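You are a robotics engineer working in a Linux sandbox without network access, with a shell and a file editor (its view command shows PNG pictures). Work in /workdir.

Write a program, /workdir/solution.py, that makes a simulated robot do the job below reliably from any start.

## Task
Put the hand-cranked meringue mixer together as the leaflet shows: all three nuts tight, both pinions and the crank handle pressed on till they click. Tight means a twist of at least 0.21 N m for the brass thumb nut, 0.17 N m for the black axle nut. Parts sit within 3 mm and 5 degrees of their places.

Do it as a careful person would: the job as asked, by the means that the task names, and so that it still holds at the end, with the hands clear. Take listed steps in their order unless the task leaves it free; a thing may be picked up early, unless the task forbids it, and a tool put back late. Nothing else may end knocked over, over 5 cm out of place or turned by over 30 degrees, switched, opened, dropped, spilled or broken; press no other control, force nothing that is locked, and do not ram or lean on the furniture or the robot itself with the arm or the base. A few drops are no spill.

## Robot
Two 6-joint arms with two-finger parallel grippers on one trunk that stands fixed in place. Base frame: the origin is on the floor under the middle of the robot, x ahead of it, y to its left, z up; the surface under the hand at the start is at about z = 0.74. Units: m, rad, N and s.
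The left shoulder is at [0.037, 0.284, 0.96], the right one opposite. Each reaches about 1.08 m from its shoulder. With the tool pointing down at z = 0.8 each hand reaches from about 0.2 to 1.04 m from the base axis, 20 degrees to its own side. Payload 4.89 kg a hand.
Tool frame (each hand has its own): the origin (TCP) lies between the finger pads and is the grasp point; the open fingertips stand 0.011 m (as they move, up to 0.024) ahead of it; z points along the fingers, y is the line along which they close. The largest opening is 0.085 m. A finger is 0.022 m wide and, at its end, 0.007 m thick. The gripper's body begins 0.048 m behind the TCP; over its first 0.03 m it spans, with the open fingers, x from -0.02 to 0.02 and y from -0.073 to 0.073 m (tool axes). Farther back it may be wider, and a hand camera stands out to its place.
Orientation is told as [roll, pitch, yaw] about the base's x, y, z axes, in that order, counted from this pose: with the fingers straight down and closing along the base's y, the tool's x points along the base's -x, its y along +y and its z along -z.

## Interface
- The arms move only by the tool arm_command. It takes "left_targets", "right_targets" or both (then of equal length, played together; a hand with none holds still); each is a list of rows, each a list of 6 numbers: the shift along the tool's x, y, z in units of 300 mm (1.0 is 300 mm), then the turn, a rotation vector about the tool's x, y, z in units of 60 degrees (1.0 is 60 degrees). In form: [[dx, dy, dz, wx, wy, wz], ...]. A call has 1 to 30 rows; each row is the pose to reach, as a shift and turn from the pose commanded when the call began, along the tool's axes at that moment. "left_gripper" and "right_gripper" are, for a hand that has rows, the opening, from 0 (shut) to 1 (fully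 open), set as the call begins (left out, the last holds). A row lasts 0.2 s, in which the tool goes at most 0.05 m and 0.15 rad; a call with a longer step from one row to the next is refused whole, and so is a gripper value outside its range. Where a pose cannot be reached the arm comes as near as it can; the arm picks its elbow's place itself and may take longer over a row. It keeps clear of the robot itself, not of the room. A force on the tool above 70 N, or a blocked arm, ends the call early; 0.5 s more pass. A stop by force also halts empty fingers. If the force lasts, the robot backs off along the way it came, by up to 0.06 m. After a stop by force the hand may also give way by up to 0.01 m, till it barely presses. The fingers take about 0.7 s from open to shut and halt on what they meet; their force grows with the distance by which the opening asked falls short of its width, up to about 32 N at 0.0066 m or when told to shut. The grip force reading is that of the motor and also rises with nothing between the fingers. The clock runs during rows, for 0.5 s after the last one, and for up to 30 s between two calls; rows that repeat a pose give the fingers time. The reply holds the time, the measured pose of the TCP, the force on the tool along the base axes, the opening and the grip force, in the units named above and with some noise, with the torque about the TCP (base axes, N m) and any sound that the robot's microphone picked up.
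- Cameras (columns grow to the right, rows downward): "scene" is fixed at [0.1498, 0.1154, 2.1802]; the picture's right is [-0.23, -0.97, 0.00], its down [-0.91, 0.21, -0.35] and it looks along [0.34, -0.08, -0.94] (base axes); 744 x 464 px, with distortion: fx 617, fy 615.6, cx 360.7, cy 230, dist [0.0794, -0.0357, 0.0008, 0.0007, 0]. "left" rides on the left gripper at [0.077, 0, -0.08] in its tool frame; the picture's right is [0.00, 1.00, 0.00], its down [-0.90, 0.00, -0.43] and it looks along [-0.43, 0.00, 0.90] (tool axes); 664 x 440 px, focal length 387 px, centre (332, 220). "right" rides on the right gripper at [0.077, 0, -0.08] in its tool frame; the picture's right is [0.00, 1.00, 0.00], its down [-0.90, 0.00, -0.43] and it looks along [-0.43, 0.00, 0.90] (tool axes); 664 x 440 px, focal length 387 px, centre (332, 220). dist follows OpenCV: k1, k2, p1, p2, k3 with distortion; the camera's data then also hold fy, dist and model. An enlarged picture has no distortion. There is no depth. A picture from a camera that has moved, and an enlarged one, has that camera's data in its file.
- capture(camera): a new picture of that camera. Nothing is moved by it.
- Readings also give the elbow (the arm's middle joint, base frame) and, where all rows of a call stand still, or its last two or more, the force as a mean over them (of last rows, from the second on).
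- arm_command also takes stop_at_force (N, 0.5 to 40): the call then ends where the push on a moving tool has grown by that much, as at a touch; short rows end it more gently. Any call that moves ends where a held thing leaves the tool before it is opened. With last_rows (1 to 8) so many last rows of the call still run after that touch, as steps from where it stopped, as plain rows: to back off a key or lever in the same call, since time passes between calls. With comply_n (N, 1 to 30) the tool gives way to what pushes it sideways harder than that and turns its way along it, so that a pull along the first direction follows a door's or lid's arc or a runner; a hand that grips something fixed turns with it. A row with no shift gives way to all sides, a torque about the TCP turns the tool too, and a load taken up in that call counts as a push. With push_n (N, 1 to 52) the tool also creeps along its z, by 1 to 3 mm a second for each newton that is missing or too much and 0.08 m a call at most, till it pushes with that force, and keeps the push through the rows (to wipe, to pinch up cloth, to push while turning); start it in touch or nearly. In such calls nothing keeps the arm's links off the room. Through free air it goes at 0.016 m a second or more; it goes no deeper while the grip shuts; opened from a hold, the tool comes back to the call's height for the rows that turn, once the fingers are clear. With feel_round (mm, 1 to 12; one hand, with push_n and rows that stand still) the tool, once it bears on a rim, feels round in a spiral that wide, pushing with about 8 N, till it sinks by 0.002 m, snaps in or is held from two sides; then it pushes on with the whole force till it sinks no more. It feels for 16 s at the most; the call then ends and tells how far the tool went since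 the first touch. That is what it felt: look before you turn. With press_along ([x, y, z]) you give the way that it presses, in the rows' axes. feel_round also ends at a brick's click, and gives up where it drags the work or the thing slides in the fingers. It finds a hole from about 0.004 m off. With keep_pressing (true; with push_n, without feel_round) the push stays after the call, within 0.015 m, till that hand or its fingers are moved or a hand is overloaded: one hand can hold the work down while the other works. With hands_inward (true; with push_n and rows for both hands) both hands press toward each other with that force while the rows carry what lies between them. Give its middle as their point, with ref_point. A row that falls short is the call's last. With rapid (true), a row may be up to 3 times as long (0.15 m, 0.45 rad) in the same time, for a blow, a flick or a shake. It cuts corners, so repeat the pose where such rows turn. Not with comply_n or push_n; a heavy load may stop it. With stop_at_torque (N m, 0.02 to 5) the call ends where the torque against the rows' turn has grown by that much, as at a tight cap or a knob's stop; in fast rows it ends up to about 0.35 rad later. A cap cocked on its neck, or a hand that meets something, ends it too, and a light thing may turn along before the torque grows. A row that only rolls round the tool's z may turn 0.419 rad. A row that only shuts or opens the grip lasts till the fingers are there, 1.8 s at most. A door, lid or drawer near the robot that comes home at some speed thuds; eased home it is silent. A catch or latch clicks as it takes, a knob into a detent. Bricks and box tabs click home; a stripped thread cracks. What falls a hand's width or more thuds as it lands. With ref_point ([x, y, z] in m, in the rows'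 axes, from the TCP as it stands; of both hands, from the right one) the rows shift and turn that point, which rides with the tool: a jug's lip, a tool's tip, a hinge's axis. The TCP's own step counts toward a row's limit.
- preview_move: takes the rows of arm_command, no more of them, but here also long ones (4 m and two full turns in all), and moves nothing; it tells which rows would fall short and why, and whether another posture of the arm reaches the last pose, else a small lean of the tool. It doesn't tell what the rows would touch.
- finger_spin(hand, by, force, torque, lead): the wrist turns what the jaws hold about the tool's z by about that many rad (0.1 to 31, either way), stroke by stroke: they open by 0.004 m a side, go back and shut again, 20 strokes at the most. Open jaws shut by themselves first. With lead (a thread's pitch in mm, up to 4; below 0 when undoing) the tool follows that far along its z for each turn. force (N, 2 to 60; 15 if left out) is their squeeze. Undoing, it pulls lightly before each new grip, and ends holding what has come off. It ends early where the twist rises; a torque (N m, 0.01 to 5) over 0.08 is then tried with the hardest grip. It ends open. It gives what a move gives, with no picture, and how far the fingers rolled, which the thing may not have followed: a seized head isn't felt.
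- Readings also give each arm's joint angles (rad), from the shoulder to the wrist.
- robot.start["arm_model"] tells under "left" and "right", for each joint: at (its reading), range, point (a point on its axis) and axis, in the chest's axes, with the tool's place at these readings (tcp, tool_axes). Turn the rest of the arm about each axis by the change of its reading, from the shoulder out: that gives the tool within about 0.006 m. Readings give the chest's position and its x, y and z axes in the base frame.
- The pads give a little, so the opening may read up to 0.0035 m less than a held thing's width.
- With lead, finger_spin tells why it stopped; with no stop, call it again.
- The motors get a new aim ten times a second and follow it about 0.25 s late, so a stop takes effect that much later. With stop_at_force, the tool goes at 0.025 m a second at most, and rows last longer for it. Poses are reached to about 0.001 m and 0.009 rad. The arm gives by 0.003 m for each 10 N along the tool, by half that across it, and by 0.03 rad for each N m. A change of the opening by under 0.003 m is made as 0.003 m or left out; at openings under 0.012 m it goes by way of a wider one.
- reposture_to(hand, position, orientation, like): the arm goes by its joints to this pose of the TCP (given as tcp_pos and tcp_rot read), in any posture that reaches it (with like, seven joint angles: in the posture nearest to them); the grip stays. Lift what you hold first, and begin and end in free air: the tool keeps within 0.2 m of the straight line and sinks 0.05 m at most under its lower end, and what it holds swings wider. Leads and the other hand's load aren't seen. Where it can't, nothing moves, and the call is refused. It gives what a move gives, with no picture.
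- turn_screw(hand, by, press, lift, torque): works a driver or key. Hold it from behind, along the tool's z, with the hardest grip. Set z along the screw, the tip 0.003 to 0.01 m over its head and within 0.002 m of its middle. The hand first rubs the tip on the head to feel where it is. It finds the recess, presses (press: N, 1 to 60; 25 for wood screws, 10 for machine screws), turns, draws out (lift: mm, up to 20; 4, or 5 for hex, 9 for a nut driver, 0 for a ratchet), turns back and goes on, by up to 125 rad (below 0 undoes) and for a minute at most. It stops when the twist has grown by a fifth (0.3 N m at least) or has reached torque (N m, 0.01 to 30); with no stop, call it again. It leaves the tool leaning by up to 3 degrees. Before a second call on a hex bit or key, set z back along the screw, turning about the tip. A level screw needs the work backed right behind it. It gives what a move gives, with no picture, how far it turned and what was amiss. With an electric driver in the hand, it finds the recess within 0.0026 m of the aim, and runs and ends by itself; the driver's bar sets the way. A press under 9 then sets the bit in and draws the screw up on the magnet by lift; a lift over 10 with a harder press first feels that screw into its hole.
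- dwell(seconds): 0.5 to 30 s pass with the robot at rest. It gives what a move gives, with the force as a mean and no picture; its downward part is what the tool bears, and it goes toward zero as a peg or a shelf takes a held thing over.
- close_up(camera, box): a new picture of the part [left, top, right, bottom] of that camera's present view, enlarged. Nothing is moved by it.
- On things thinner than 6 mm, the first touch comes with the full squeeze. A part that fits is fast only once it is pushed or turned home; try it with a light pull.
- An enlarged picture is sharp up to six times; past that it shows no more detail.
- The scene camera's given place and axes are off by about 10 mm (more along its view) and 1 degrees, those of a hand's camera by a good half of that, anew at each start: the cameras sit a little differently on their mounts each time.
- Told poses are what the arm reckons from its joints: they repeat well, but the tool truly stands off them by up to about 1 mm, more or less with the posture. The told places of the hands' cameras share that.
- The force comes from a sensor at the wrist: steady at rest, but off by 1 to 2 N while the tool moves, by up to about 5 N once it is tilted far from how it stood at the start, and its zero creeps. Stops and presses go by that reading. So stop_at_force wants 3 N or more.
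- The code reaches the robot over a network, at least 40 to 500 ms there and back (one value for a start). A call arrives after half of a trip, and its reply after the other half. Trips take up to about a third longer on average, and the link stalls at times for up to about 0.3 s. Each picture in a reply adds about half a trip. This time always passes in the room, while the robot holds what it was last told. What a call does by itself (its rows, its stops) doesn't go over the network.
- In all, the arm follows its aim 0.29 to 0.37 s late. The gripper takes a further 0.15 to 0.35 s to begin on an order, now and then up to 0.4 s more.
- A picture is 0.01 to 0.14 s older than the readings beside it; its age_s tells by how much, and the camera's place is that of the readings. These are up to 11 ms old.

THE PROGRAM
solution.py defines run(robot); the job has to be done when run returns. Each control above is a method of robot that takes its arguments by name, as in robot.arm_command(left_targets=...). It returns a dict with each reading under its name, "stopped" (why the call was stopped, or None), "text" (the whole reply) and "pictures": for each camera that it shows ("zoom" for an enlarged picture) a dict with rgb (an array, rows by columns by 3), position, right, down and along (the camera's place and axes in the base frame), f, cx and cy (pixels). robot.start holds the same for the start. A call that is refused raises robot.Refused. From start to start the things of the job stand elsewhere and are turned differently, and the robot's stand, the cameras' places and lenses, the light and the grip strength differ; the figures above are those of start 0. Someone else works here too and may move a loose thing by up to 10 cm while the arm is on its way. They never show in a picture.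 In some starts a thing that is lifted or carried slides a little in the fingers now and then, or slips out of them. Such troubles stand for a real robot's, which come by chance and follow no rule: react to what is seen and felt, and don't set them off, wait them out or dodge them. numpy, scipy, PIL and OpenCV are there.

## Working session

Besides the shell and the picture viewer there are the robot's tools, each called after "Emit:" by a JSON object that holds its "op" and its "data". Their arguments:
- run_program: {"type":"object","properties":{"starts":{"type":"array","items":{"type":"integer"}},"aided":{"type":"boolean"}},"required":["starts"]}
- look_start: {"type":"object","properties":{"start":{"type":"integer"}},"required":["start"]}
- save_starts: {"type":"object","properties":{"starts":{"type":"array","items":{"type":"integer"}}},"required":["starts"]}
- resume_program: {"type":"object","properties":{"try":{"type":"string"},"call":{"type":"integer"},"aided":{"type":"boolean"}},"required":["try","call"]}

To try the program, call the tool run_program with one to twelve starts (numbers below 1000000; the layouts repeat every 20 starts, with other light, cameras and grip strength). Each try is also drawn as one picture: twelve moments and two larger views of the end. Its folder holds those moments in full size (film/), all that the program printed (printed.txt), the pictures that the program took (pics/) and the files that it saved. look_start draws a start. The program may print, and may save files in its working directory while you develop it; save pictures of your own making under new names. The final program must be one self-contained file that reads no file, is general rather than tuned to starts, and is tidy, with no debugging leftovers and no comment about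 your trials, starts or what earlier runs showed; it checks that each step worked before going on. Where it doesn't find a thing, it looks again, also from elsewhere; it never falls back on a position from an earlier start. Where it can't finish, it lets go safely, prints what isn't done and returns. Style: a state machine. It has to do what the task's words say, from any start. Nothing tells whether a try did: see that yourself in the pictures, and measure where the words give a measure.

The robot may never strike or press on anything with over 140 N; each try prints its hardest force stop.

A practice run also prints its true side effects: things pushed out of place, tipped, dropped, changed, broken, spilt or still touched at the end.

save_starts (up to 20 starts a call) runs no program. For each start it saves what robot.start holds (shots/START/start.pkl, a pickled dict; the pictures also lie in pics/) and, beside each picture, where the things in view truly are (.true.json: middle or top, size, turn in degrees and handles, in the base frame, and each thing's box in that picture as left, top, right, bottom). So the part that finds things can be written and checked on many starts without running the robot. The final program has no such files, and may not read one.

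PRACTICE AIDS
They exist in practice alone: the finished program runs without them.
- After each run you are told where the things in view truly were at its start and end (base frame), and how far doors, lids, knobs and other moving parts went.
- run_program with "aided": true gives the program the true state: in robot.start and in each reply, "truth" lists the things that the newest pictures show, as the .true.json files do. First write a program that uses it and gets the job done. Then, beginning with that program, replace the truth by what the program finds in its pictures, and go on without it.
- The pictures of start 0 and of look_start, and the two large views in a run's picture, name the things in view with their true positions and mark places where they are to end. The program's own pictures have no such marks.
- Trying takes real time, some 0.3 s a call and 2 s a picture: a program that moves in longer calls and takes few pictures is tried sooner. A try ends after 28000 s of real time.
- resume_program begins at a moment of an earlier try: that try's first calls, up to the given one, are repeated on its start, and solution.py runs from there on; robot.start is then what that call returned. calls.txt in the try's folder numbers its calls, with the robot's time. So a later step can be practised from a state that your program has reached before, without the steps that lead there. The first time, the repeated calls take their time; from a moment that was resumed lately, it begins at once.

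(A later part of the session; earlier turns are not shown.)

```bash
cd /workdir; ls runs/003_start0; cat > dev/mont.py <<'EOF'
import pickle, numpy as np, cv2
def load(run,n): return pickle.load(open(f'{run}/{n}.pkl','rb'))
def mont(ims,cols,out,scale=1.0):
    ims=[cv2.resize(i,None,fx=scale,fy=scale,interpolation=cv2.INTER_AREA) for i in ims]
    h=max(i.shape[0] for i in ims); w=max(i.shape[1] for i in ims)
    rows=(len(ims)+cols-1)//cols
    W=np.zeros((rows*h,cols*w,3),np.uint8)
    for k,i in enumerate(ims):
        if i.ndim==2: i=np.dstack([i]*3)
        W[(k//cols)*h:(k//cols)*h+i.shape[0],(k%cols)*w:(k%cols)*w+i.shape[1]]=i
    cv2.imwrite(out,W[:,:,::-1])
EOF
python3 -c "
import sys; sys.path.insert(0,'dev')
from mont import *
R='runs/003_start0'
g=lambda n: np.clip(load(R,n)[0]['rgb'][::-1,::-1]*1.4,0,255).astype(np.uint8)
mont([g(f'leaf{i}{j}') for j in range(2) for i in range(3)],3,'v/leaf.png')
"
```

```text
beater0.pkl
beater1.pkl
black0.pkl
black1.pkl
bowl0.pkl
bowl1.pkl
brass0.pkl
brass1.pkl
bridge0.pkl
bridge1.pkl
calls.txt
film
film.png
gear0.pkl
gear1.pkl
handle0.pkl
handle1.pkl
leaf00.pkl
leaf01.pkl
leaf10.pkl
leaf11.pkl
leaf20.pkl
leaf21.pkl
pics
pin0.pkl
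pin1.pkl
pint0.pkl
pint1.pkl
post0.pkl
post1.pkl
printed.txt
ring0.pkl
ring1.pkl
solution.py
spacer0.pkl
spacer1.pkl
stand0.pkl
stand1.pkl
washer0.pkl
washer1.pkl
```

View /workdir/v/leaf.png

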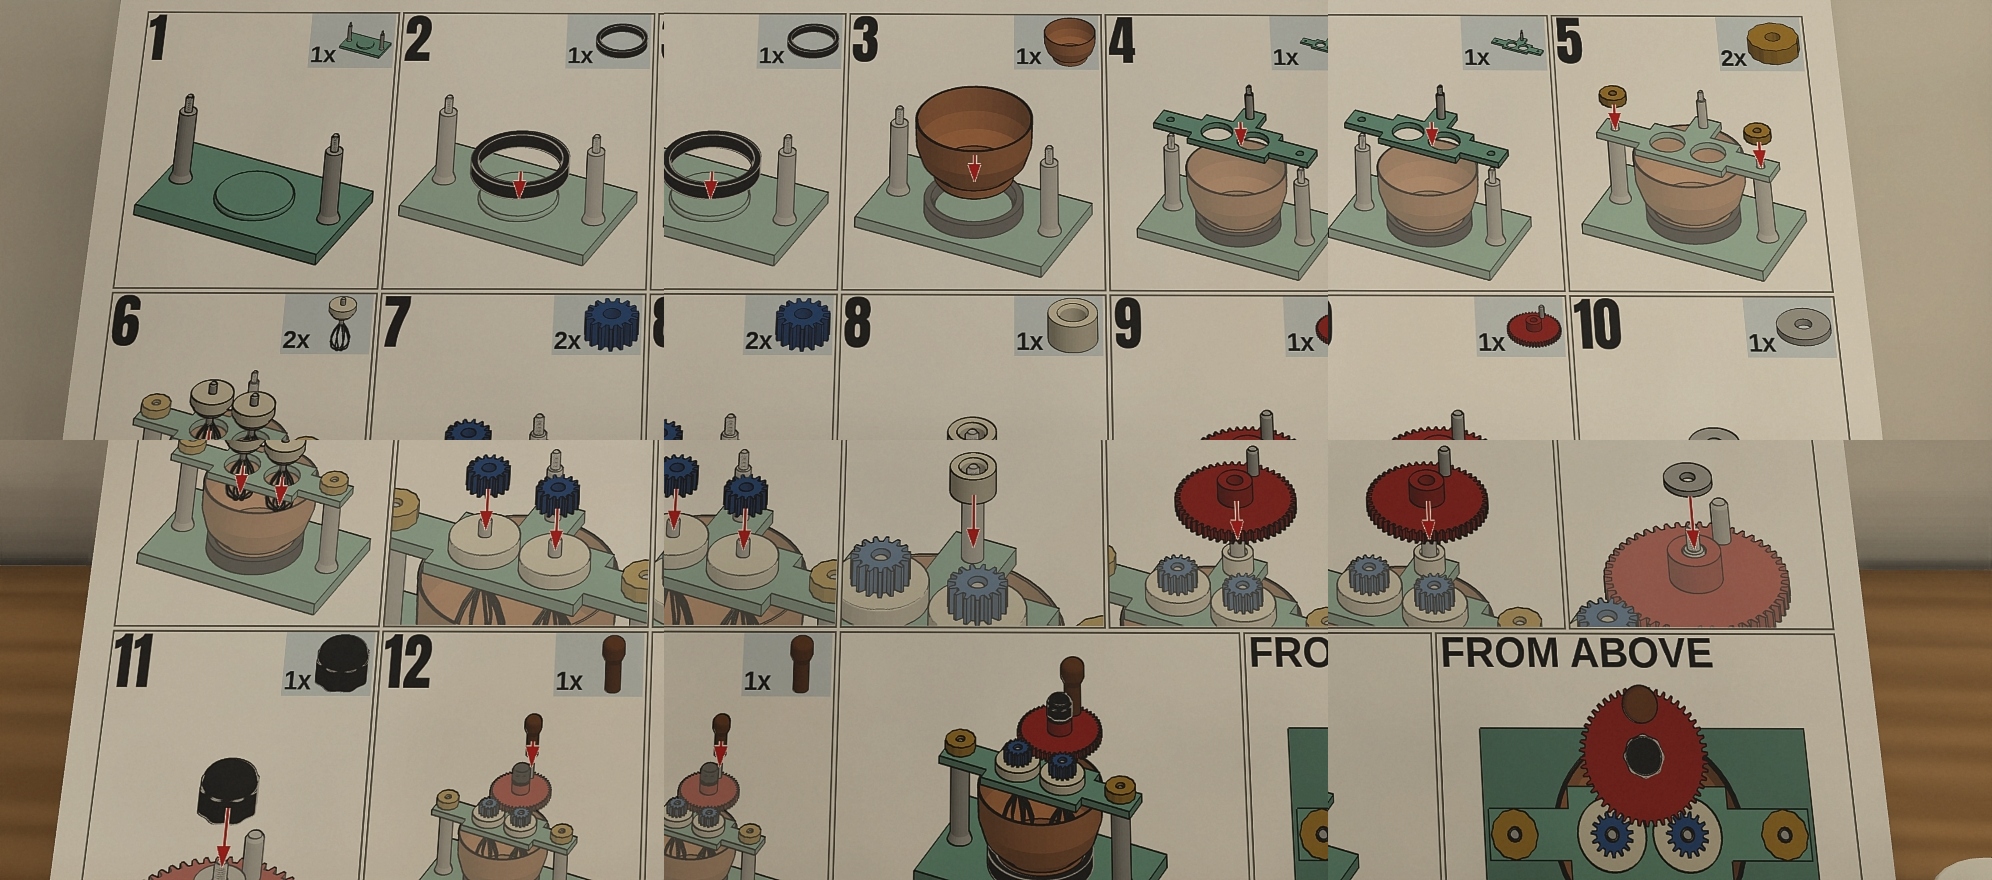

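```bash
cd /workdir; python3 -c "
import sys; sys.path.insert(0,'dev')
from mont import *
R='runs/003_start0'
g=lambda n: np.clip(load(R,n)[0]['rgb'][::-1,::-1]*1.4,0,255).astype(np.uint8)
mont([g(f'{n}{j}')[:,110:554] for j in range(2) for n in ['spacer','washer','brass','pin']]+[g(f'{n}{j}')[:,110:554] for j in range(2) for n in ['pint','black','handle','gear']],4,'v/a.png',0.9)
mont([g(f'{n}{j}') for j in range(2) for n in ['stand','post','beater']]+[g(f'{n}{j}') for j in range(2) for n in ['ring','bowl','bridge']],3,'v/b.png',0.9)
"
```

```text
(no output)
```

View /workdir/v/a.png

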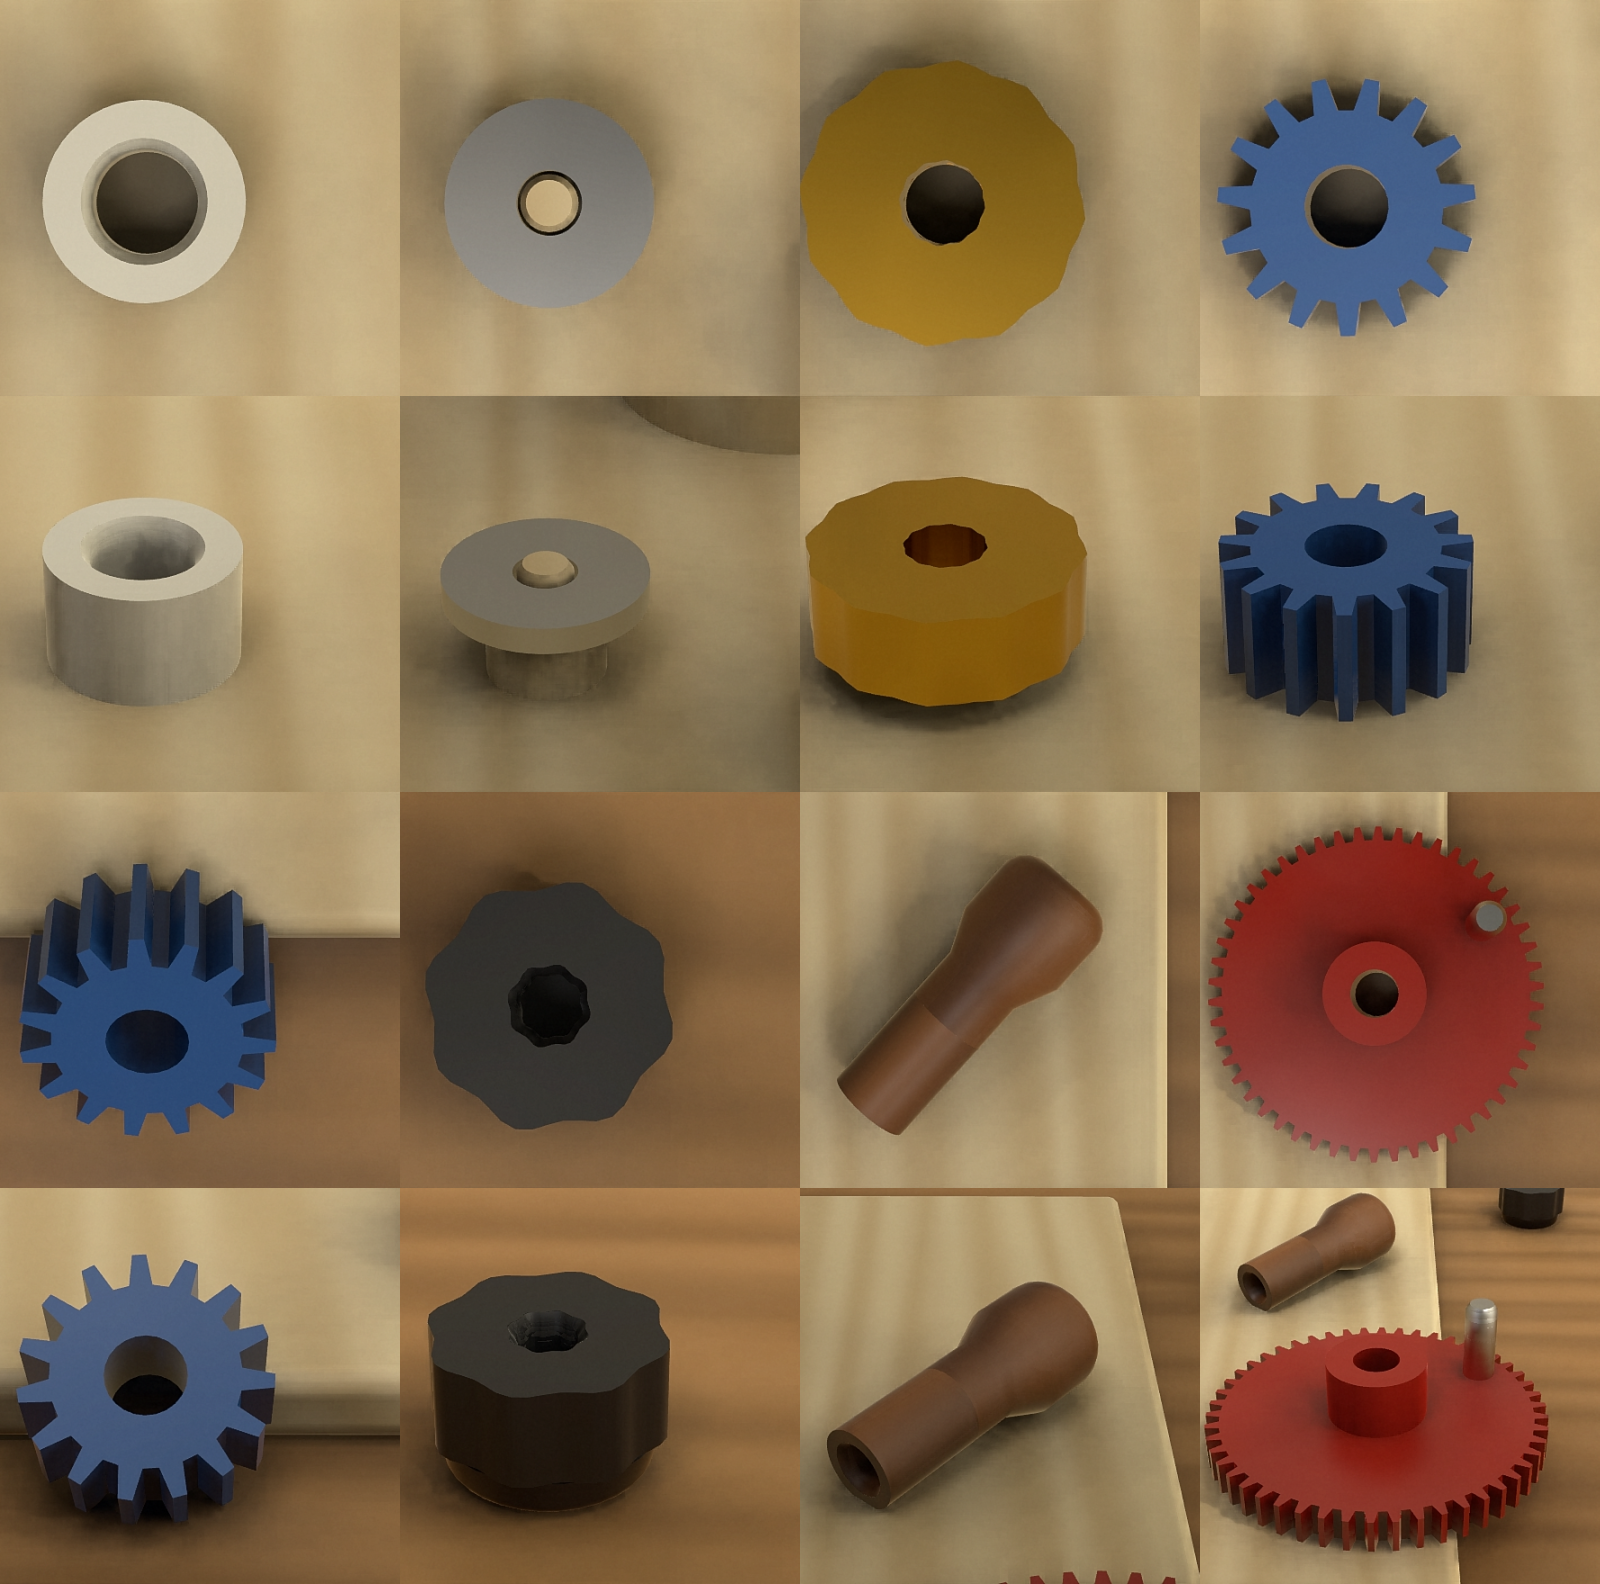

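View /workdir/v/b.png

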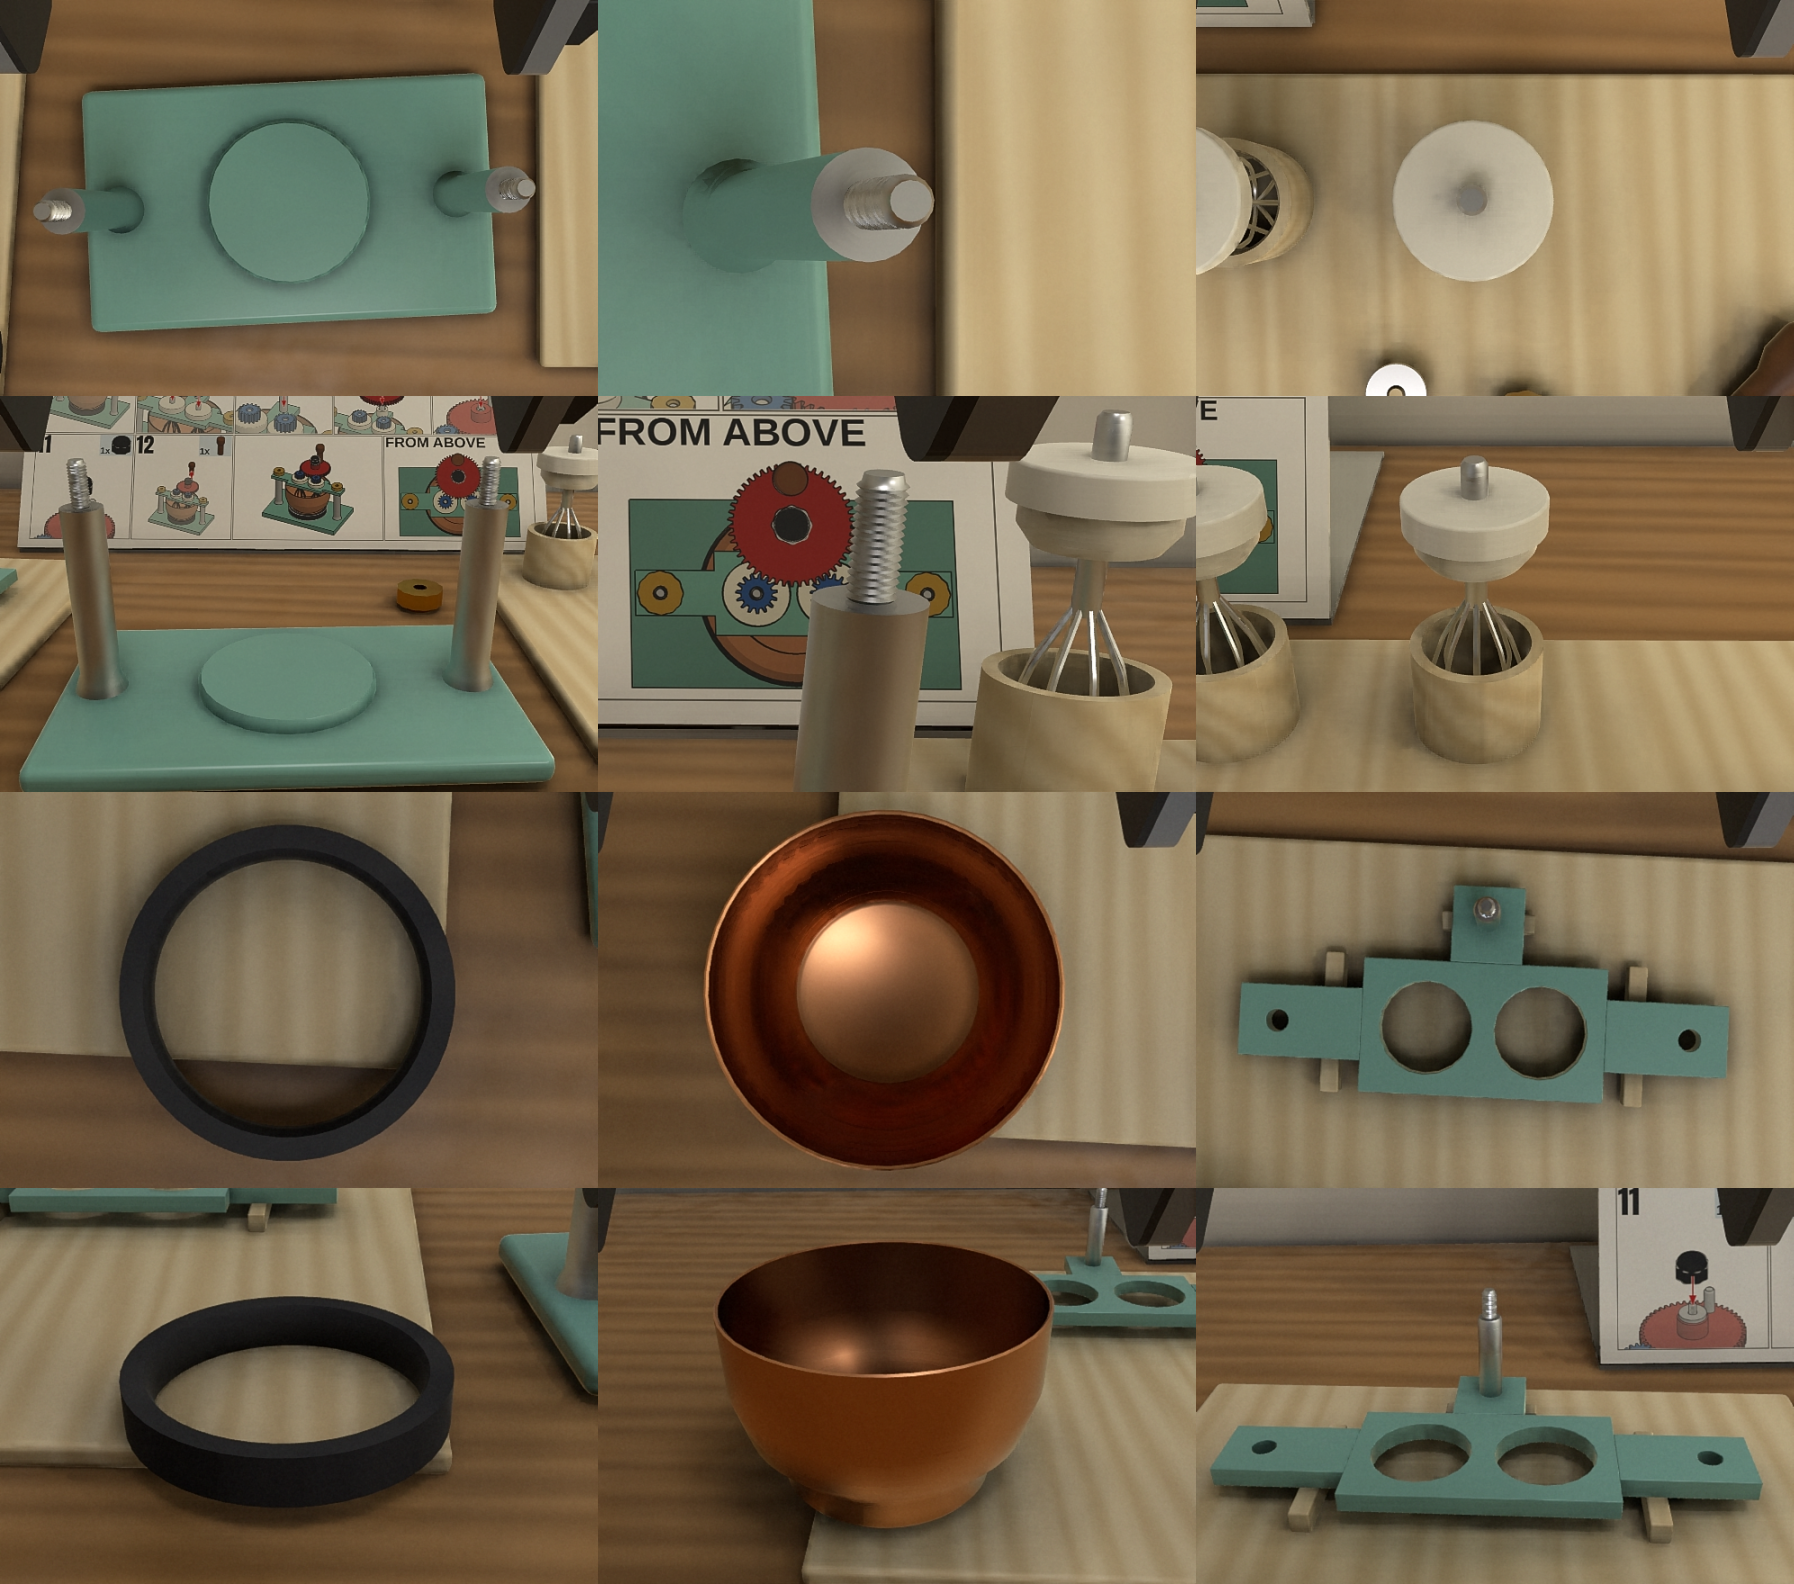

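```bash
cd /workdir
cat > dev/s0_head.py <<'EOF'
"""Assembles the hand-cranked meringue mixer in the order of its leaflet."""
import itertools
from dataclasses import dataclass, field

import cv2
import numpy as np
from scipy.optimize import least_squares
from scipy.spatial.transform import Rotation

MM = 0.001
X, Y, Z = np.eye(3)
TOOL_DOWN = np.diag([-1.0, 1.0, -1.0])


class Trouble(Exception):
    """A step did not work out; the state machine looks again and retries."""


# ---------------------------------------------------------------- geometry

def unit(v):
    v = np.asarray(v, float)
    return v / np.maximum(np.linalg.norm(v, axis=-1, keepdims=True), 1e-12)


def norm(v):
    return np.linalg.norm(v, axis=-1)


def turn(rotvec):
    return Rotation.from_rotvec(rotvec).as_matrix()


def rotvec(matrix):
    return Rotation.from_matrix(matrix).as_rotvec()


def wrap(angle, period=2 * np.pi):
    return (angle + period / 2) % period - period / 2


def angle_between(a, b):
    return float(np.arccos(np.clip(unit(a) @ unit(b), -1, 1)))


def swing(a, b):
    """The shortest rotation that takes direction a to direction b."""
    axis = np.cross(a, b)
    if norm(axis) < 1e-9:
        axis = np.cross(a, X if abs(a[0]) < 0.9 else Y)
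    return turn(unit(axis) * angle_between(a, b))


def heading(v):
    return float(np.arctan2(v[1], v[0]))


def level(angle):
    return np.array([np.cos(angle), np.sin(angle), 0.0])


def tool_axes(yaw=0.0, lean=0.0):
    """Fingers down, turned by yaw; a positive lean raises the camera's side."""
    return turn(Z * yaw) @ turn(Y * lean) @ TOOL_DOWN


class Pose:
    """A rigid placement: position p and axes R."""

    def __init__(self, p=(0, 0, 0), R=np.eye(3)):
        self.p, self.R = np.array(p, float), np.array(R, float)

    def __matmul__(self, other):
        return Pose(self.p + self.R @ other.p, self.R @ other.R)

    def __call__(self, points):
        return np.asarray(points, float) @ self.R.T + self.p

    @property
    def inv(self):
        return Pose(-self.R.T @ self.p, self.R.T)

    @property
    def axis(self):
        return self.R[:, 2]

    def shifted(self, by):
        return Pose(self.p + by, self.R)

    def spun(self, angle):
        return Pose(self.p, self.R @ turn(Z * angle))

    def nudged(self, step):
        """Shifted by step[:3] and turned about its own origin by step[3:]."""
        return Pose(self.p + step[:3], turn(step[3:]) @ self.R)

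EOF
cat > dev/s1_arm.py <<'EOF'

# ---------------------------------------------------------------- arms

CAMERA_ON_TOOL = Pose([0.077, 0, -0.08],
                      np.array([[0, 1, 0], [-0.9032, 0, -0.4292], [-0.4292, 0, 0.9032]]).T)
FULL_OPENING = 0.085


class Linkage:
    """Closed-form inverse kinematics of one arm, in the posture it starts in."""

    def __init__(self, model, chest):
        points, axes = chest(model["point"]), np.array(model["axis"]) @ chest.R.T
        tool = Pose(chest(model["tcp"]), chest.R @ np.array(model["tool_axes"]).T)
        side = unit(axes[1])
        self.base = points[0]
        self.hand_length = float((tool.p - points[5]) @ tool.axis)
        wrist = tool.p - tool.axis * self.hand_length
        self.offsets = [float((q - self.base) @ side) for q in (points[1], points[3], points[4], wrist)]
        self.upper = float(norm(np.cross(points[3] - points[1], side)))
        self.fore = float(norm(np.cross(points[4] - points[3], side)))
        forward = unit(np.cross(tool.axis, side))
        self.wrist_length = float((wrist - points[5]) @ forward)
        self.roll_limit = model["range"][6][1]
        self.roll_sign = float(np.sign(axes[6] @ tool.axis))
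        self.roll_zero = model["at"][6] - self.roll_sign * self._roll(tool, forward)

    @staticmethod
    def _roll(tool, forward):
        return np.arctan2(forward @ tool.R[:, 1], -forward @ tool.R[:, 0])

    def solve(self, tool):
        """The last joint's angle and the corners of the arm, or None out of reach."""
        wrist = tool.p - tool.axis * self.hand_length
        span = norm((wrist - self.base)[:2])
        if span < abs(self.offsets[3]) + 0.09:
            return None
        ahead = level(heading(wrist - self.base) - np.arcsin(self.offsets[3] / span))
        side = np.cross(Z, ahead)
        forward = np.cross(tool.axis, side)
        if norm(forward) < 0.3:
            return None
        forward = unit(forward)
        knuckle = wrist - forward * self.wrist_length
        u, w = (knuckle - self.base) @ ahead, knuckle[2] - self.base[2]
        reach = np.hypot(u, w)
        if not 0.2 < reach < self.upper + self.fore - 0.012:
            return None
        rise = np.arctan2(w, u) + np.arccos((self.upper ** 2 + reach ** 2 - self.fore ** 2) / (2 * self.upper * reach))
        elbow = self.base + self.upper * (ahead * np.cos(rise) + Z * np.sin(rise)) + side * self.offsets[1]
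        forearm_end = knuckle + side * (self.offsets[2] - self.offsets[3])
        roll = wrap(self.roll_zero + self.roll_sign * self._roll(tool, forward))
        return roll, (elbow, forearm_end, knuckle, wrist, side, forward)


class Hand:
    """One arm with its gripper: readings and straight moves."""

    def __init__(self, robot, name, readings):
        self.robot, self.name, self.readings = robot, name, readings
        self.side = 1 if name == "left" else -1
        chest = Pose(readings["chest position"], np.array(readings["chest axes"]).T)
        self.linkage = Linkage(robot.start["arm_model"][name], chest)
        self.mount = CAMERA_ON_TOOL

    def read(self, key):
        return np.array(self.readings[f"{self.name}_{key}"], float)

    @property
    def pose(self):
        return Pose(self.read("tcp_pos"), Rotation.from_euler("xyz", self.read("tcp_rot")).as_matrix() @ TOOL_DOWN)

    @property
    def opening(self):
        return float(self.read("opening"))

    @property
    def force(self):
        return self.read("contact_force")

    def call(self, control, **arguments):
        try:
            reply = getattr(self.robot, control)(**arguments)
        except self.robot.Refused as refusal:
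            raise Trouble(f"{control} was refused: {refusal}") from None
        self.readings.update(reply)
        return reply

    def play(self, poses, opening=None, **options):
        """Runs through the poses, one a row; returns the last reply."""
        start, reply = self.pose, None
        while poses:
            rows = []
            for pose in poses[:30]:
                step = start.inv @ pose
                spin = rotvec(step.R)
                if rows and norm(spin) > 2.8:
                    break
                rows.append([float(v) for v in (*step.p / 0.3, *spin / np.radians(60))])
            arguments = {f"{self.name}_targets": rows}
            if opening is not None:
                arguments[f"{self.name}_gripper"] = float(np.clip(opening / FULL_OPENING, 0, 1))
            reply = self.call("arm_command", **arguments, **options)
            if reply["stopped"]:
                break
            start, poses = poses[len(rows) - 1], poses[len(rows):]
        return reply

    def line(self, start, goal, step=0.04):
        """Poses along a straight line, rolled the way that the wrist allows; None if out of reach."""
        tilt = rotvec(swing(start.axis, goal.axis)) if angle_between(start.axis, goal.axis) > 1e-6 else np.zeros(3)
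        roll = rotvec((turn(tilt) @ start.R).T @ goal.R)[2]
        for spin in (roll, roll - 2 * np.pi * np.sign(roll)):
            count = int(max(norm(goal.p - start.p) / step, np.hypot(spin, norm(tilt)) / min(0.13, step * 8))) + 1
            poses = [Pose(start.p + (goal.p - start.p) * t, turn(tilt * t) @ start.R).spun(spin * t)
                     for t in np.arange(count + 1) / count]
            solved = [self.linkage.solve(pose) for pose in poses]
            if any(s is None for s in solved):
                return None
            rolls = np.unwrap([s[0] for s in solved])
            if np.all(np.abs(rolls) <= max(self.linkage.roll_limit - 0.04, abs(rolls[0]))):
                return poses[1:]
        return None

    def move(self, goal, step=0.04, rest=2, opening=None, **options):
        poses = self.line(self.pose, goal, step)
        if poses is None:
            raise Trouble(f"the {self.name} hand cannot reach {goal.p.round(3)}")
        return self.play(poses + [goal] * rest, opening, **options)

    def shift(self, by, **options):
        return self.move(self.pose.shifted(by), **options)

    def grip(self, opening, rows=1):
        return self.play([self.pose] * rows, opening)

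EOF
cat > dev/dbg.py <<'EOF'

import pickle, time
np.set_printoptions(precision=4, suppress=True, linewidth=200)
def dump(name, obj):
    pickle.dump(obj, open(name + '.pkl', 'wb'))
def brief(h, r=None, tag=''):
    r = r or h.readings
    extra = [l for l in r['text'].split('\n') if not l.startswith(('left_', 'right_', 'chest', 'clock', 'left joints', 'right joints'))]
    print(f"{tag} t={h.readings['clock']} p={h.pose.p} rot={h.read('tcp_rot')} F={h.force} T={h.read('ft_torque')} o={h.opening} g={h.read('gripper_force')} stop={r['stopped']} {extra}")
EOF
cat > dev/t_cal.py <<'EOF'
def aim(h, P, dist, R, up=0.0):
    d = R @ h.mount.R @ np.array([0, -np.sin(up), np.cos(up)])
    return Pose(np.array(P) - d * dist - R @ h.mount.p, R)
def run(robot):
    t0=time.time()
    rd = dict(robot.start)
    H = {n: Hand(robot, n, rd) for n in ('left', 'right')}
    park = lambda h: h.move(Pose([0.36, h.side * 0.55, 1.05], tool_axes()))
    park(H['left'])
    for n in ('right', 'left'):
        h = H[n]; D = []
        for yaw, lean, dist, P in [(0,-0.35,0.42,(0.82,0,0.8)),(0.9,-0.2,0.42,(0.82,0,0.8)),(1.7,0.2,0.42,(0.78,0,0.8)),(0,0.35,0.46,(0.76,0,0.78)),
                                   (-1.7,0.2,0.42,(0.78,0,0.8)),(-0.9,-0.2,0.42,(0.82,0,0.8)),(0,-0.7,0.42,(0.85,0,0.9)),(0,0,0.36,(0.78,0,0.78)),
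                                   (0.5,0,0.5,(0.8,0,0.8)),(-0.5,0,0.5,(0.8,0,0.8))]:
            g = aim(h, P, dist, tool_axes(yaw, lean), 0.1)
            s = h.linkage.solve(g)
            if s is None: print('unreach', yaw, lean); continue
            r = h.move(g, rest=3)
            print(n, g.p, h.pose.p - g.p, rotvec(g.R.T @ h.pose.R), s[0], h.read('joint angles')[6], s[1][0] - h.read('elbow'), r['stopped'], time.time()-t0)
            c = robot.capture(camera=n)
            D.append((c['pictures'][n], h.pose.p, h.pose.R, h.read('joint angles'), c.get('truth')))
        dump('cal_' + n, D)
        h.move(Pose([0.5, h.side*0.2, 1.1], tool_axes()))
        park(h)
    h = H['right']
    h.move(Pose([0.38, -0.3, 0.9], tool_axes()))
    for o in (0.085, 0.065, 0.045, 0.03, 0.015, 0.0):
        h.move(Pose([0.38, -0.3, 0.772], tool_axes()), opening=o, rest=5)
        brief(h, tag='free')
        r = h.shift(-Z * 0.03, step=0.002, rest=0, stop_at_force=4)
        brief(h, r, 'touch')
        r = h.call('dwell', seconds=0.5); brief(h, r, 'dwell')
        h.shift(Z*0.02)
    print(time.time()-t0)
    L = H['left']
    h.move(Pose([0.42, -0.12, 1.0], tool_axes()))
    k=0
    for yaw, o in ((0, 0.085), (np.pi/2, 0.085), (np.pi/2, 0.045), (np.pi/2, 0.02)):
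        h.move(Pose([0.42, -0.12, 1.0], tool_axes(yaw)), opening=o, rest=4)
        L.move(aim(L, [0.42, -0.12, 1.06], 0.42, tool_axes(-np.pi/2, -1.0), 0.1))
        c = robot.close_up(camera='left', box=[332-200, 181-133, 332+200, 181+133])
        dump(f'grip{k}', (c['pictures']['zoom'], h.pose.p, h.pose.R, h.opening, robot.capture(camera='right')['pictures']['right'])); k+=1
EOF
cat > dev/build.sh <<'EOF'
#!/bin/bash
# build.sh [extra files...]: sections + extras -> solution.py
cd /workdir; cat dev/s[0-9]_*.py "$@" > solution.py; cat dev/s[0-9]_*.py > dev/lib.py; python3 -m py_compile solution.py
EOF
chmod +x dev/build.sh; dev/build.sh dev/dbg.py dev/t_cal.py
```

```text
(no output)
```

Emit:
{"op": "run_program", "data": {"starts": [0], "aided": true}}

```text
start 0: the program ran to its end; ended at 141 s after 71 calls; force stops 0; side effects: none; picture: runs/004_start0/film.png
truly, at the start (base frame, m): beater stand middle [0.611, 0.022, 0.801], turned -87.0 degrees; bowl ring middle [0.532, 0.222, 0.757], turned 41.0 degrees; copper bowl middle [0.583, 0.423, 0.787], turned -81.0 degrees; bridge middle [0.74, 0.299, 0.786], turned -93.0 degrees; balloon beater middle [0.765, -0.16, 0.798], turned 90.0 degrees; balloon beater middle [0.765, -0.245, 0.798], turned 90.0 degrees; spacer middle [0.572, -0.272, 0.755], turned 166.0 degrees; big gear middle [0.607, -0.372, 0.763], turned -147.0 degrees; washer middle [0.695, -0.215, 0.759], turned 90.0 degrees; brass thumb nut middle [0.68, -0.262, 0.756], turned -36.0 degrees; pinion middle [0.518, -0.171, 0.751], turned 160.0 degrees; brass thumb nut middle [0.735, -0.061, 0.747], turned -23.0 degrees; pinion middle [0.556, -0.219, 0.755], turned 102.0 degrees; black axle nut middle [0.772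, -0.43, 0.748], turned 165.0 degrees; crank handle middle [0.696, -0.351, 0.759], turned -146.0 degrees; drying board middle [0.659, 0.304, 0.749], turned -93.0 degrees
truly, at the end (base frame, m): beater stand middle [0.611, 0.022, 0.801], turned -87.0 degrees; bowl ring middle [0.532, 0.222, 0.757], turned 41.0 degrees; copper bowl middle [0.583, 0.423, 0.787], turned -81.0 degrees; bridge middle [0.74, 0.299, 0.786], turned -93.0 degrees; balloon beater middle [0.765, -0.16, 0.798], turned 90.0 degrees; balloon beater middle [0.765, -0.245, 0.798], turned 90.0 degrees; spacer middle [0.572, -0.272, 0.755], turned 166.0 degrees; big gear middle [0.607, -0.372, 0.763], turned -147.0 degrees; washer middle [0.695, -0.215, 0.759], turned 90.0 degrees; brass thumb nut middle [0.68, -0.262, 0.756], turned -36.0 degrees; pinion middle [0.518, -0.171, 0.751], turned 160.0 degrees; brass thumb nut middle [0.735, -0.061, 0.747], turned -23.0 degrees; pinion middle [0.556, -0.219, 0.755], turned 102.0 degrees; black axle nut middle [0.772, -0.43, 0.748], turned 165.0 degrees; crank handle middle [0.696, -0.351, 0.759], turned -146.0 degrees; drying board middle [0.67, -0.25, 0.761], turned -90.0 degrees
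t=91.3 p=[ 0.3806 -0.2999  0.7617] rot=[-0.002  0.005  0.   ] F=[0.1 0.  0.4] T=[-0.01  0.    0.01] o=0.0452 g=0.0 stop=None ['stops so far: 2']
free t=95.1 p=[ 0.3798 -0.2996  0.7723] rot=[-0.002  0.005  0.   ] F=[-0.1  0.1  0.3] T=[-0.03 -0.02 -0.01] o=0.0304 g=0.0 stop=None ['stops so far: 2']
touch t=97.2 p=[ 0.3801 -0.2996  0.7634] rot=[-0.002  0.005  0.   ] F=[0.1 0.2 0.6] T=[-0.03  0.01  0.01] o=0.0304 g=0.2 stop=stopped in row 7 (right hand): the force on the tool changed by as much as was asked; the commanded pose now lies on the row's line, as far along as the tool got ['stops so far: 2', "stopped in row 7 (right hand): the force on the tool changed by as much as was asked; the commanded pose now lies on the row's line, as far along as the tool got"]
dwell t=98.5 p=[ 0.38   -0.2996  0.7634] rot=[-0.002  0.005  0.   ] F=[0.2 0.2 0.4] T=[-0.04  0.01  0.01] o=0.0304 g=0.0 stop=None ['stops so far: 2']
free t=102.3 p=[ 0.38   -0.2994  0.7723] rot=[-0.002  0.002  0.   ] F=[0.  0.4 0.1] T=[-0.07  0.01  0.  ] o=0.0152 g=0.1 stop=None ['stops so far: 2']
touch t=104.4 p=[ 0.3803 -0.2996  0.7642] rot=[-0.002  0.002  0.   ] F=[ 0.2 -0.2  1. ] T=[0.03 0.   0.  ] o=0.0152 g=0.0 stop=stopped in row 7 (right hand): the force on the tool changed by as much as was asked; the commanded pose now lies on the row's line, as far along as the tool got ['stops so far: 2', "stopped in row 7 (right hand): the force on the tool changed by as much as was asked; the commanded pose now lies on the row's line, as far along as the tool got"]
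dwell t=105.7 p=[ 0.3803 -0.2996  0.7642] rot=[-0.004  0.002  0.   ] F=[-0.3  0.2  0.7] T=[-0.05 -0.04 -0.01] o=0.0152 g=0.1 stop=None ['stops so far: 2']
free t=109.4 p=[ 0.3796 -0.3     0.772 ] rot=[ 0.003 -0.007  0.   ] F=[-0.1  0.4  0.5] T=[-0.07 -0.01  0.  ] o=0.0 g=23.4 stop=None ['stops so far: 2']
touch t=111.6 p=[ 0.3804 -0.3001  0.764 ] rot=[ 0.003 -0.007  0.   ] F=[-0.2 -0.1  1.1] T=[ 0.   -0.06  0.  ] o=0.0 g=24.2 stop=stopped in row 7 (right hand): the force on the tool changed by as much as was asked; the commanded pose now lies on the row's line, as far along as the tool got ['stops so far: 2', "stopped in row 7 (right hand): the force on the tool changed by as much as was asked; the commanded pose now lies on the row's line, as far along as the tool got"]
dwell t=112.9 p=[ 0.3803 -0.3001  0.764 ] rot=[ 0.003 -0.007  0.   ] F=[-0.2 -0.2  1.2] T=[ 0.   -0.03 -0.01] o=0.0 g=23.1 stop=None ['stops so far: 2']
77.72478199005127
```

```bash
cd /workdir; cat $(ls -d runs/* | tail -1)/printed.txt | cut -c1-260
```

```text
right [0.6513 0.     1.0742] [-0.0003  0.0002 -0.    ] [ 0.0027 -0.001   0.0019] 0.4606526613997488 0.463 [0.0002 0.0004 0.    ] None 3.779599905014038
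right [ 0.7418 -0.0986  1.0963] [ 0.0008  0.0002 -0.0005] [ 0.0016 -0.003  -0.002 ] -0.6692746078030254 -0.672 [0.0001 0.0005 0.0001] None 6.3058083057403564
unreach 1.7 0.2
unreach 0 0.35
right [0.7801 0.0005 1.122 ] [-0.0007 -0.0005 -0.0001] [ 0.0054  0.001  -0.002 ] 2.0220572372312775 2.018 [-0.0011 -0.      0.0007] None 10.226998567581177
unreach -0.9 -0.2
right [0.5975 0.     1.0997] [0.0005 0.0005 0.0001] [0.0063 0.004  0.0015] 0.4777323611356774 0.483 [-0.0009 -0.0004 -0.    ] None 13.6016685962677
right [0.7357 0.     1.039 ] [-0.0003  0.001   0.0007] [-0.004 -0.004 -0.005] 0.38694740304632136 0.384 [ 0.001  -0.0003 -0.0002] None 15.966179609298706
right [ 0.7198 -0.0438  1.1908] [-0.0003 -0.0001 -0.0002] [-0.    -0.005 -0.001] -0.15915001506781623 -0.159 [ 0.0029  0.0008 -0.0031] None 17.990708112716675
unreach -0.5 0
left [0.6513 0.     1.0742] [-0.0002 -0.0003  0.0008] [-0.001   0.003  -0.0028] 0.4605869132711855 0.464 [-0.0001  0.0001 -0.0002] None 26.005311012268066
unreach 0.9 -0.2
left [ 0.7801 -0.0005  1.122 ] [0. 0. 0.] [-0.0012  0.001   0.0059] 2.0220496869690763 2.016 [-0.0009  0.0002 -0.    ] None 29.539150953292847
unreach 0 0.35
unreach -1.7 0.2
left [0.7418 0.0986 1.0963] [-0.0004 -0.0002  0.0003] [-0.0022 -0.001  -0.001 ] -0.6692122126546236 -0.667 [ 0.0012 -0.0002 -0.0004] None 33.51532578468323
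left [0.5975 0.     1.0997] [0.0001 0.     0.0006] [ 0.0038 -0.     -0.0038] 0.4776145425067546 0.478 [-0.0002 -0.0004 -0.0003] None 36.15401744842529
left [0.7357 0.     1.039 ] [-0.0002  0.0002 -0.001 ] [-0.005  0.002 -0.001] 0.386914060054548 0.389 [-0.0007  0.0001  0.0003] None 38.455756187438965
unreach 0.5 0
left [0.7198 0.0438 1.1908] [ 0.0035 -0.0143 -0.0488] [ 0.002  -0.0002 -0.153 ] -0.15915389832136917 0.01 [ 0.012   0.0002 -0.0105] stopped in row 5 (left hand): the arm was blocked (hand on something outside); the commanded pose is now the measured one 40.301
free t=71.2 p=[ 0.3808 -0.2997  0.7721] rot=[ 0.002 -0.004  0.   ] F=[ 0.  -0.1  0.7] T=[-0.01  0.01  0.  ] o=0.0852 g=0.0 stop=None ['stops so far: 2']
touch t=74.7 p=[ 0.3816 -0.2999  0.751 ] rot=[ 0.002 -0.004  0.   ] F=[0.3 0.6 1.1] T=[-0.07  0.01  0.01] o=0.0852 g=0.4 stop=stopped in row 14 (right hand): the force on the tool changed by as much as was asked; the commanded pose now lies on the row's line, 
dwell t=76.0 p=[ 0.3815 -0.3     0.7511] rot=[ 0.002 -0.004  0.   ] F=[0.3 0.6 1.3] T=[-0.08  0.03  0.  ] o=0.0852 g=0.4 stop=None ['stops so far: 2']
free t=79.8 p=[ 0.3806 -0.3006  0.7715] rot=[ 0.002 -0.004  0.   ] F=[ 0.   0.2 -0.4] T=[-0.04  0.01 -0.02] o=0.0652 g=0.0 stop=None ['stops so far: 2']
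touch t=82.6 p=[ 0.3808 -0.3005  0.7575] rot=[ 0.002 -0.004  0.   ] F=[ 0.  -0.1  1. ] T=[ 0.   -0.05  0.02] o=0.0652 g=0.5 stop=stopped in row 10 (right hand): the force on the tool changed by as much as was asked; the commanded pose now lies on the row's lin
dwell t=83.9 p=[ 0.3807 -0.3005  0.7576] rot=[ 0.002 -0.004  0.   ] F=[-0.1  0.   0.6] T=[-0.01 -0.02  0.01] o=0.0652 g=0.0 stop=None ['stops so far: 2']
free t=87.7 p=[ 0.3804 -0.2997  0.7718] rot=[-0.002  0.005  0.   ] F=[ 0.1 -0.1  0.2] T=[-0.01  0.01 -0.01] o=0.0452 g=0.1 stop=None ['stops so far: 2']
touch t=90.0 p=[ 0.3806 -0.2999  0.7617] rot=[-0.002  0.005  0.   ] F=[0.3 0.1 0.5] T=[-0.04  0.04  0.02] o=0.0452 g=0.0 stop=stopped in row 8 (right hand): the force on the tool changed by as much as was asked; the commanded pose now lies on the row's line, a
dwell t=91.3 p=[ 0.3806 -0.2999  0.7617] rot=[-0.002  0.005  0.   ] F=[0.1 0.  0.4] T=[-0.01  0.    0.01] o=0.0452 g=0.0 stop=None ['stops so far: 2']
free t=95.1 p=[ 0.3798 -0.2996  0.7723] rot=[-0.002  0.005  0.   ] F=[-0.1  0.1  0.3] T=[-0.03 -0.02 -0.01] o=0.0304 g=0.0 stop=None ['stops so far: 2']
touch t=97.2 p=[ 0.3801 -0.2996  0.7634] rot=[-0.002  0.005  0.   ] F=[0.1 0.2 0.6] T=[-0.03  0.01  0.01] o=0.0304 g=0.2 stop=stopped in row 7 (right hand): the force on the tool changed by as much as was asked; the commanded pose now lies on the row's line, a
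dwell t=98.5 p=[ 0.38   -0.2996  0.7634] rot=[-0.002  0.005  0.   ] F=[0.2 0.2 0.4] T=[-0.04  0.01  0.01] o=0.0304 g=0.0 stop=None ['stops so far: 2']
free t=102.3 p=[ 0.38   -0.2994  0.7723] rot=[-0.002  0.002  0.   ] F=[0.  0.4 0.1] T=[-0.07  0.01  0.  ] o=0.0152 g=0.1 stop=None ['stops so far: 2']
touch t=104.4 p=[ 0.3803 -0.2996  0.7642] rot=[-0.002  0.002  0.   ] F=[ 0.2 -0.2  1. ] T=[0.03 0.   0.  ] o=0.0152 g=0.0 stop=stopped in row 7 (right hand): the force on the tool changed by as much as was asked; the commanded pose now lies on the row's line, 
dwell t=105.7 p=[ 0.3803 -0.2996  0.7642] rot=[-0.004  0.002  0.   ] F=[-0.3  0.2  0.7] T=[-0.05 -0.04 -0.01] o=0.0152 g=0.1 stop=None ['stops so far: 2']
free t=109.4 p=[ 0.3796 -0.3     0.772 ] rot=[ 0.003 -0.007  0.   ] F=[-0.1  0.4  0.5] T=[-0.07 -0.01  0.  ] o=0.0 g=23.4 stop=None ['stops so far: 2']
touch t=111.6 p=[ 0.3804 -0.3001  0.764 ] rot=[ 0.003 -0.007  0.   ] F=[-0.2 -0.1  1.1] T=[ 0.   -0.06  0.  ] o=0.0 g=24.2 stop=stopped in row 7 (right hand): the force on the tool changed by as much as was asked; the commanded pose now lies on the row's line,
dwell t=112.9 p=[ 0.3803 -0.3001  0.764 ] rot=[ 0.003 -0.007  0.   ] F=[-0.2 -0.2  1.2] T=[ 0.   -0.03 -0.01] o=0.0 g=23.1 stop=None ['stops so far: 2']
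77.72478199005127
```

```bash
cd /workdir; ls runs/004_start0/film; grep -n "blocked" runs/004_start0/printed.txt | cut -c 200-400; sed -n 20,34p runs/004_start0/calls.txt | tr '\n' ';'; python3 -c "
import sys; sys.path.insert(0,'dev')
from mont import *
import glob
R='runs/004_start0'
fs=sorted(glob.glob(R+'/film/*'))
ims=[cv2.imread(f)[:,:,::-1] for f in fs[3:6]]
ims+=[np.clip(load(R,f'grip{k}')[0]['rgb'][::-1,::-1]*1.6,0,255).astype(np.uint8) for k in (0,1,3)]
mont(ims,3,'v/a.png',0.8)
"
```

```text
00_0s.png
01_16s.png
02_28s.png
03_39s.png
04_57s.png
05_71s.png
06_78s.png
07_88s.png
08_99s.png
09_112s.png
10_129s.png
11_141s.png
hing outside); the commanded pose is now the measured one 40.301809549331665
20 50.2 s arm_command;21 50.5 s capture;22 53.8 s arm_command;23 54.1 s capture;24 57.0 s arm_command;25 57.3 s capture;26 59.2 s arm_command;27 59.5 s capture;28 60.8 s arm_command;29 65.4 s arm_command;30 68.4 s arm_command;31 71.2 s arm_command;32 74.7 s arm_command;33 76.0 s dwell;34 77.6 s arm_command;
```

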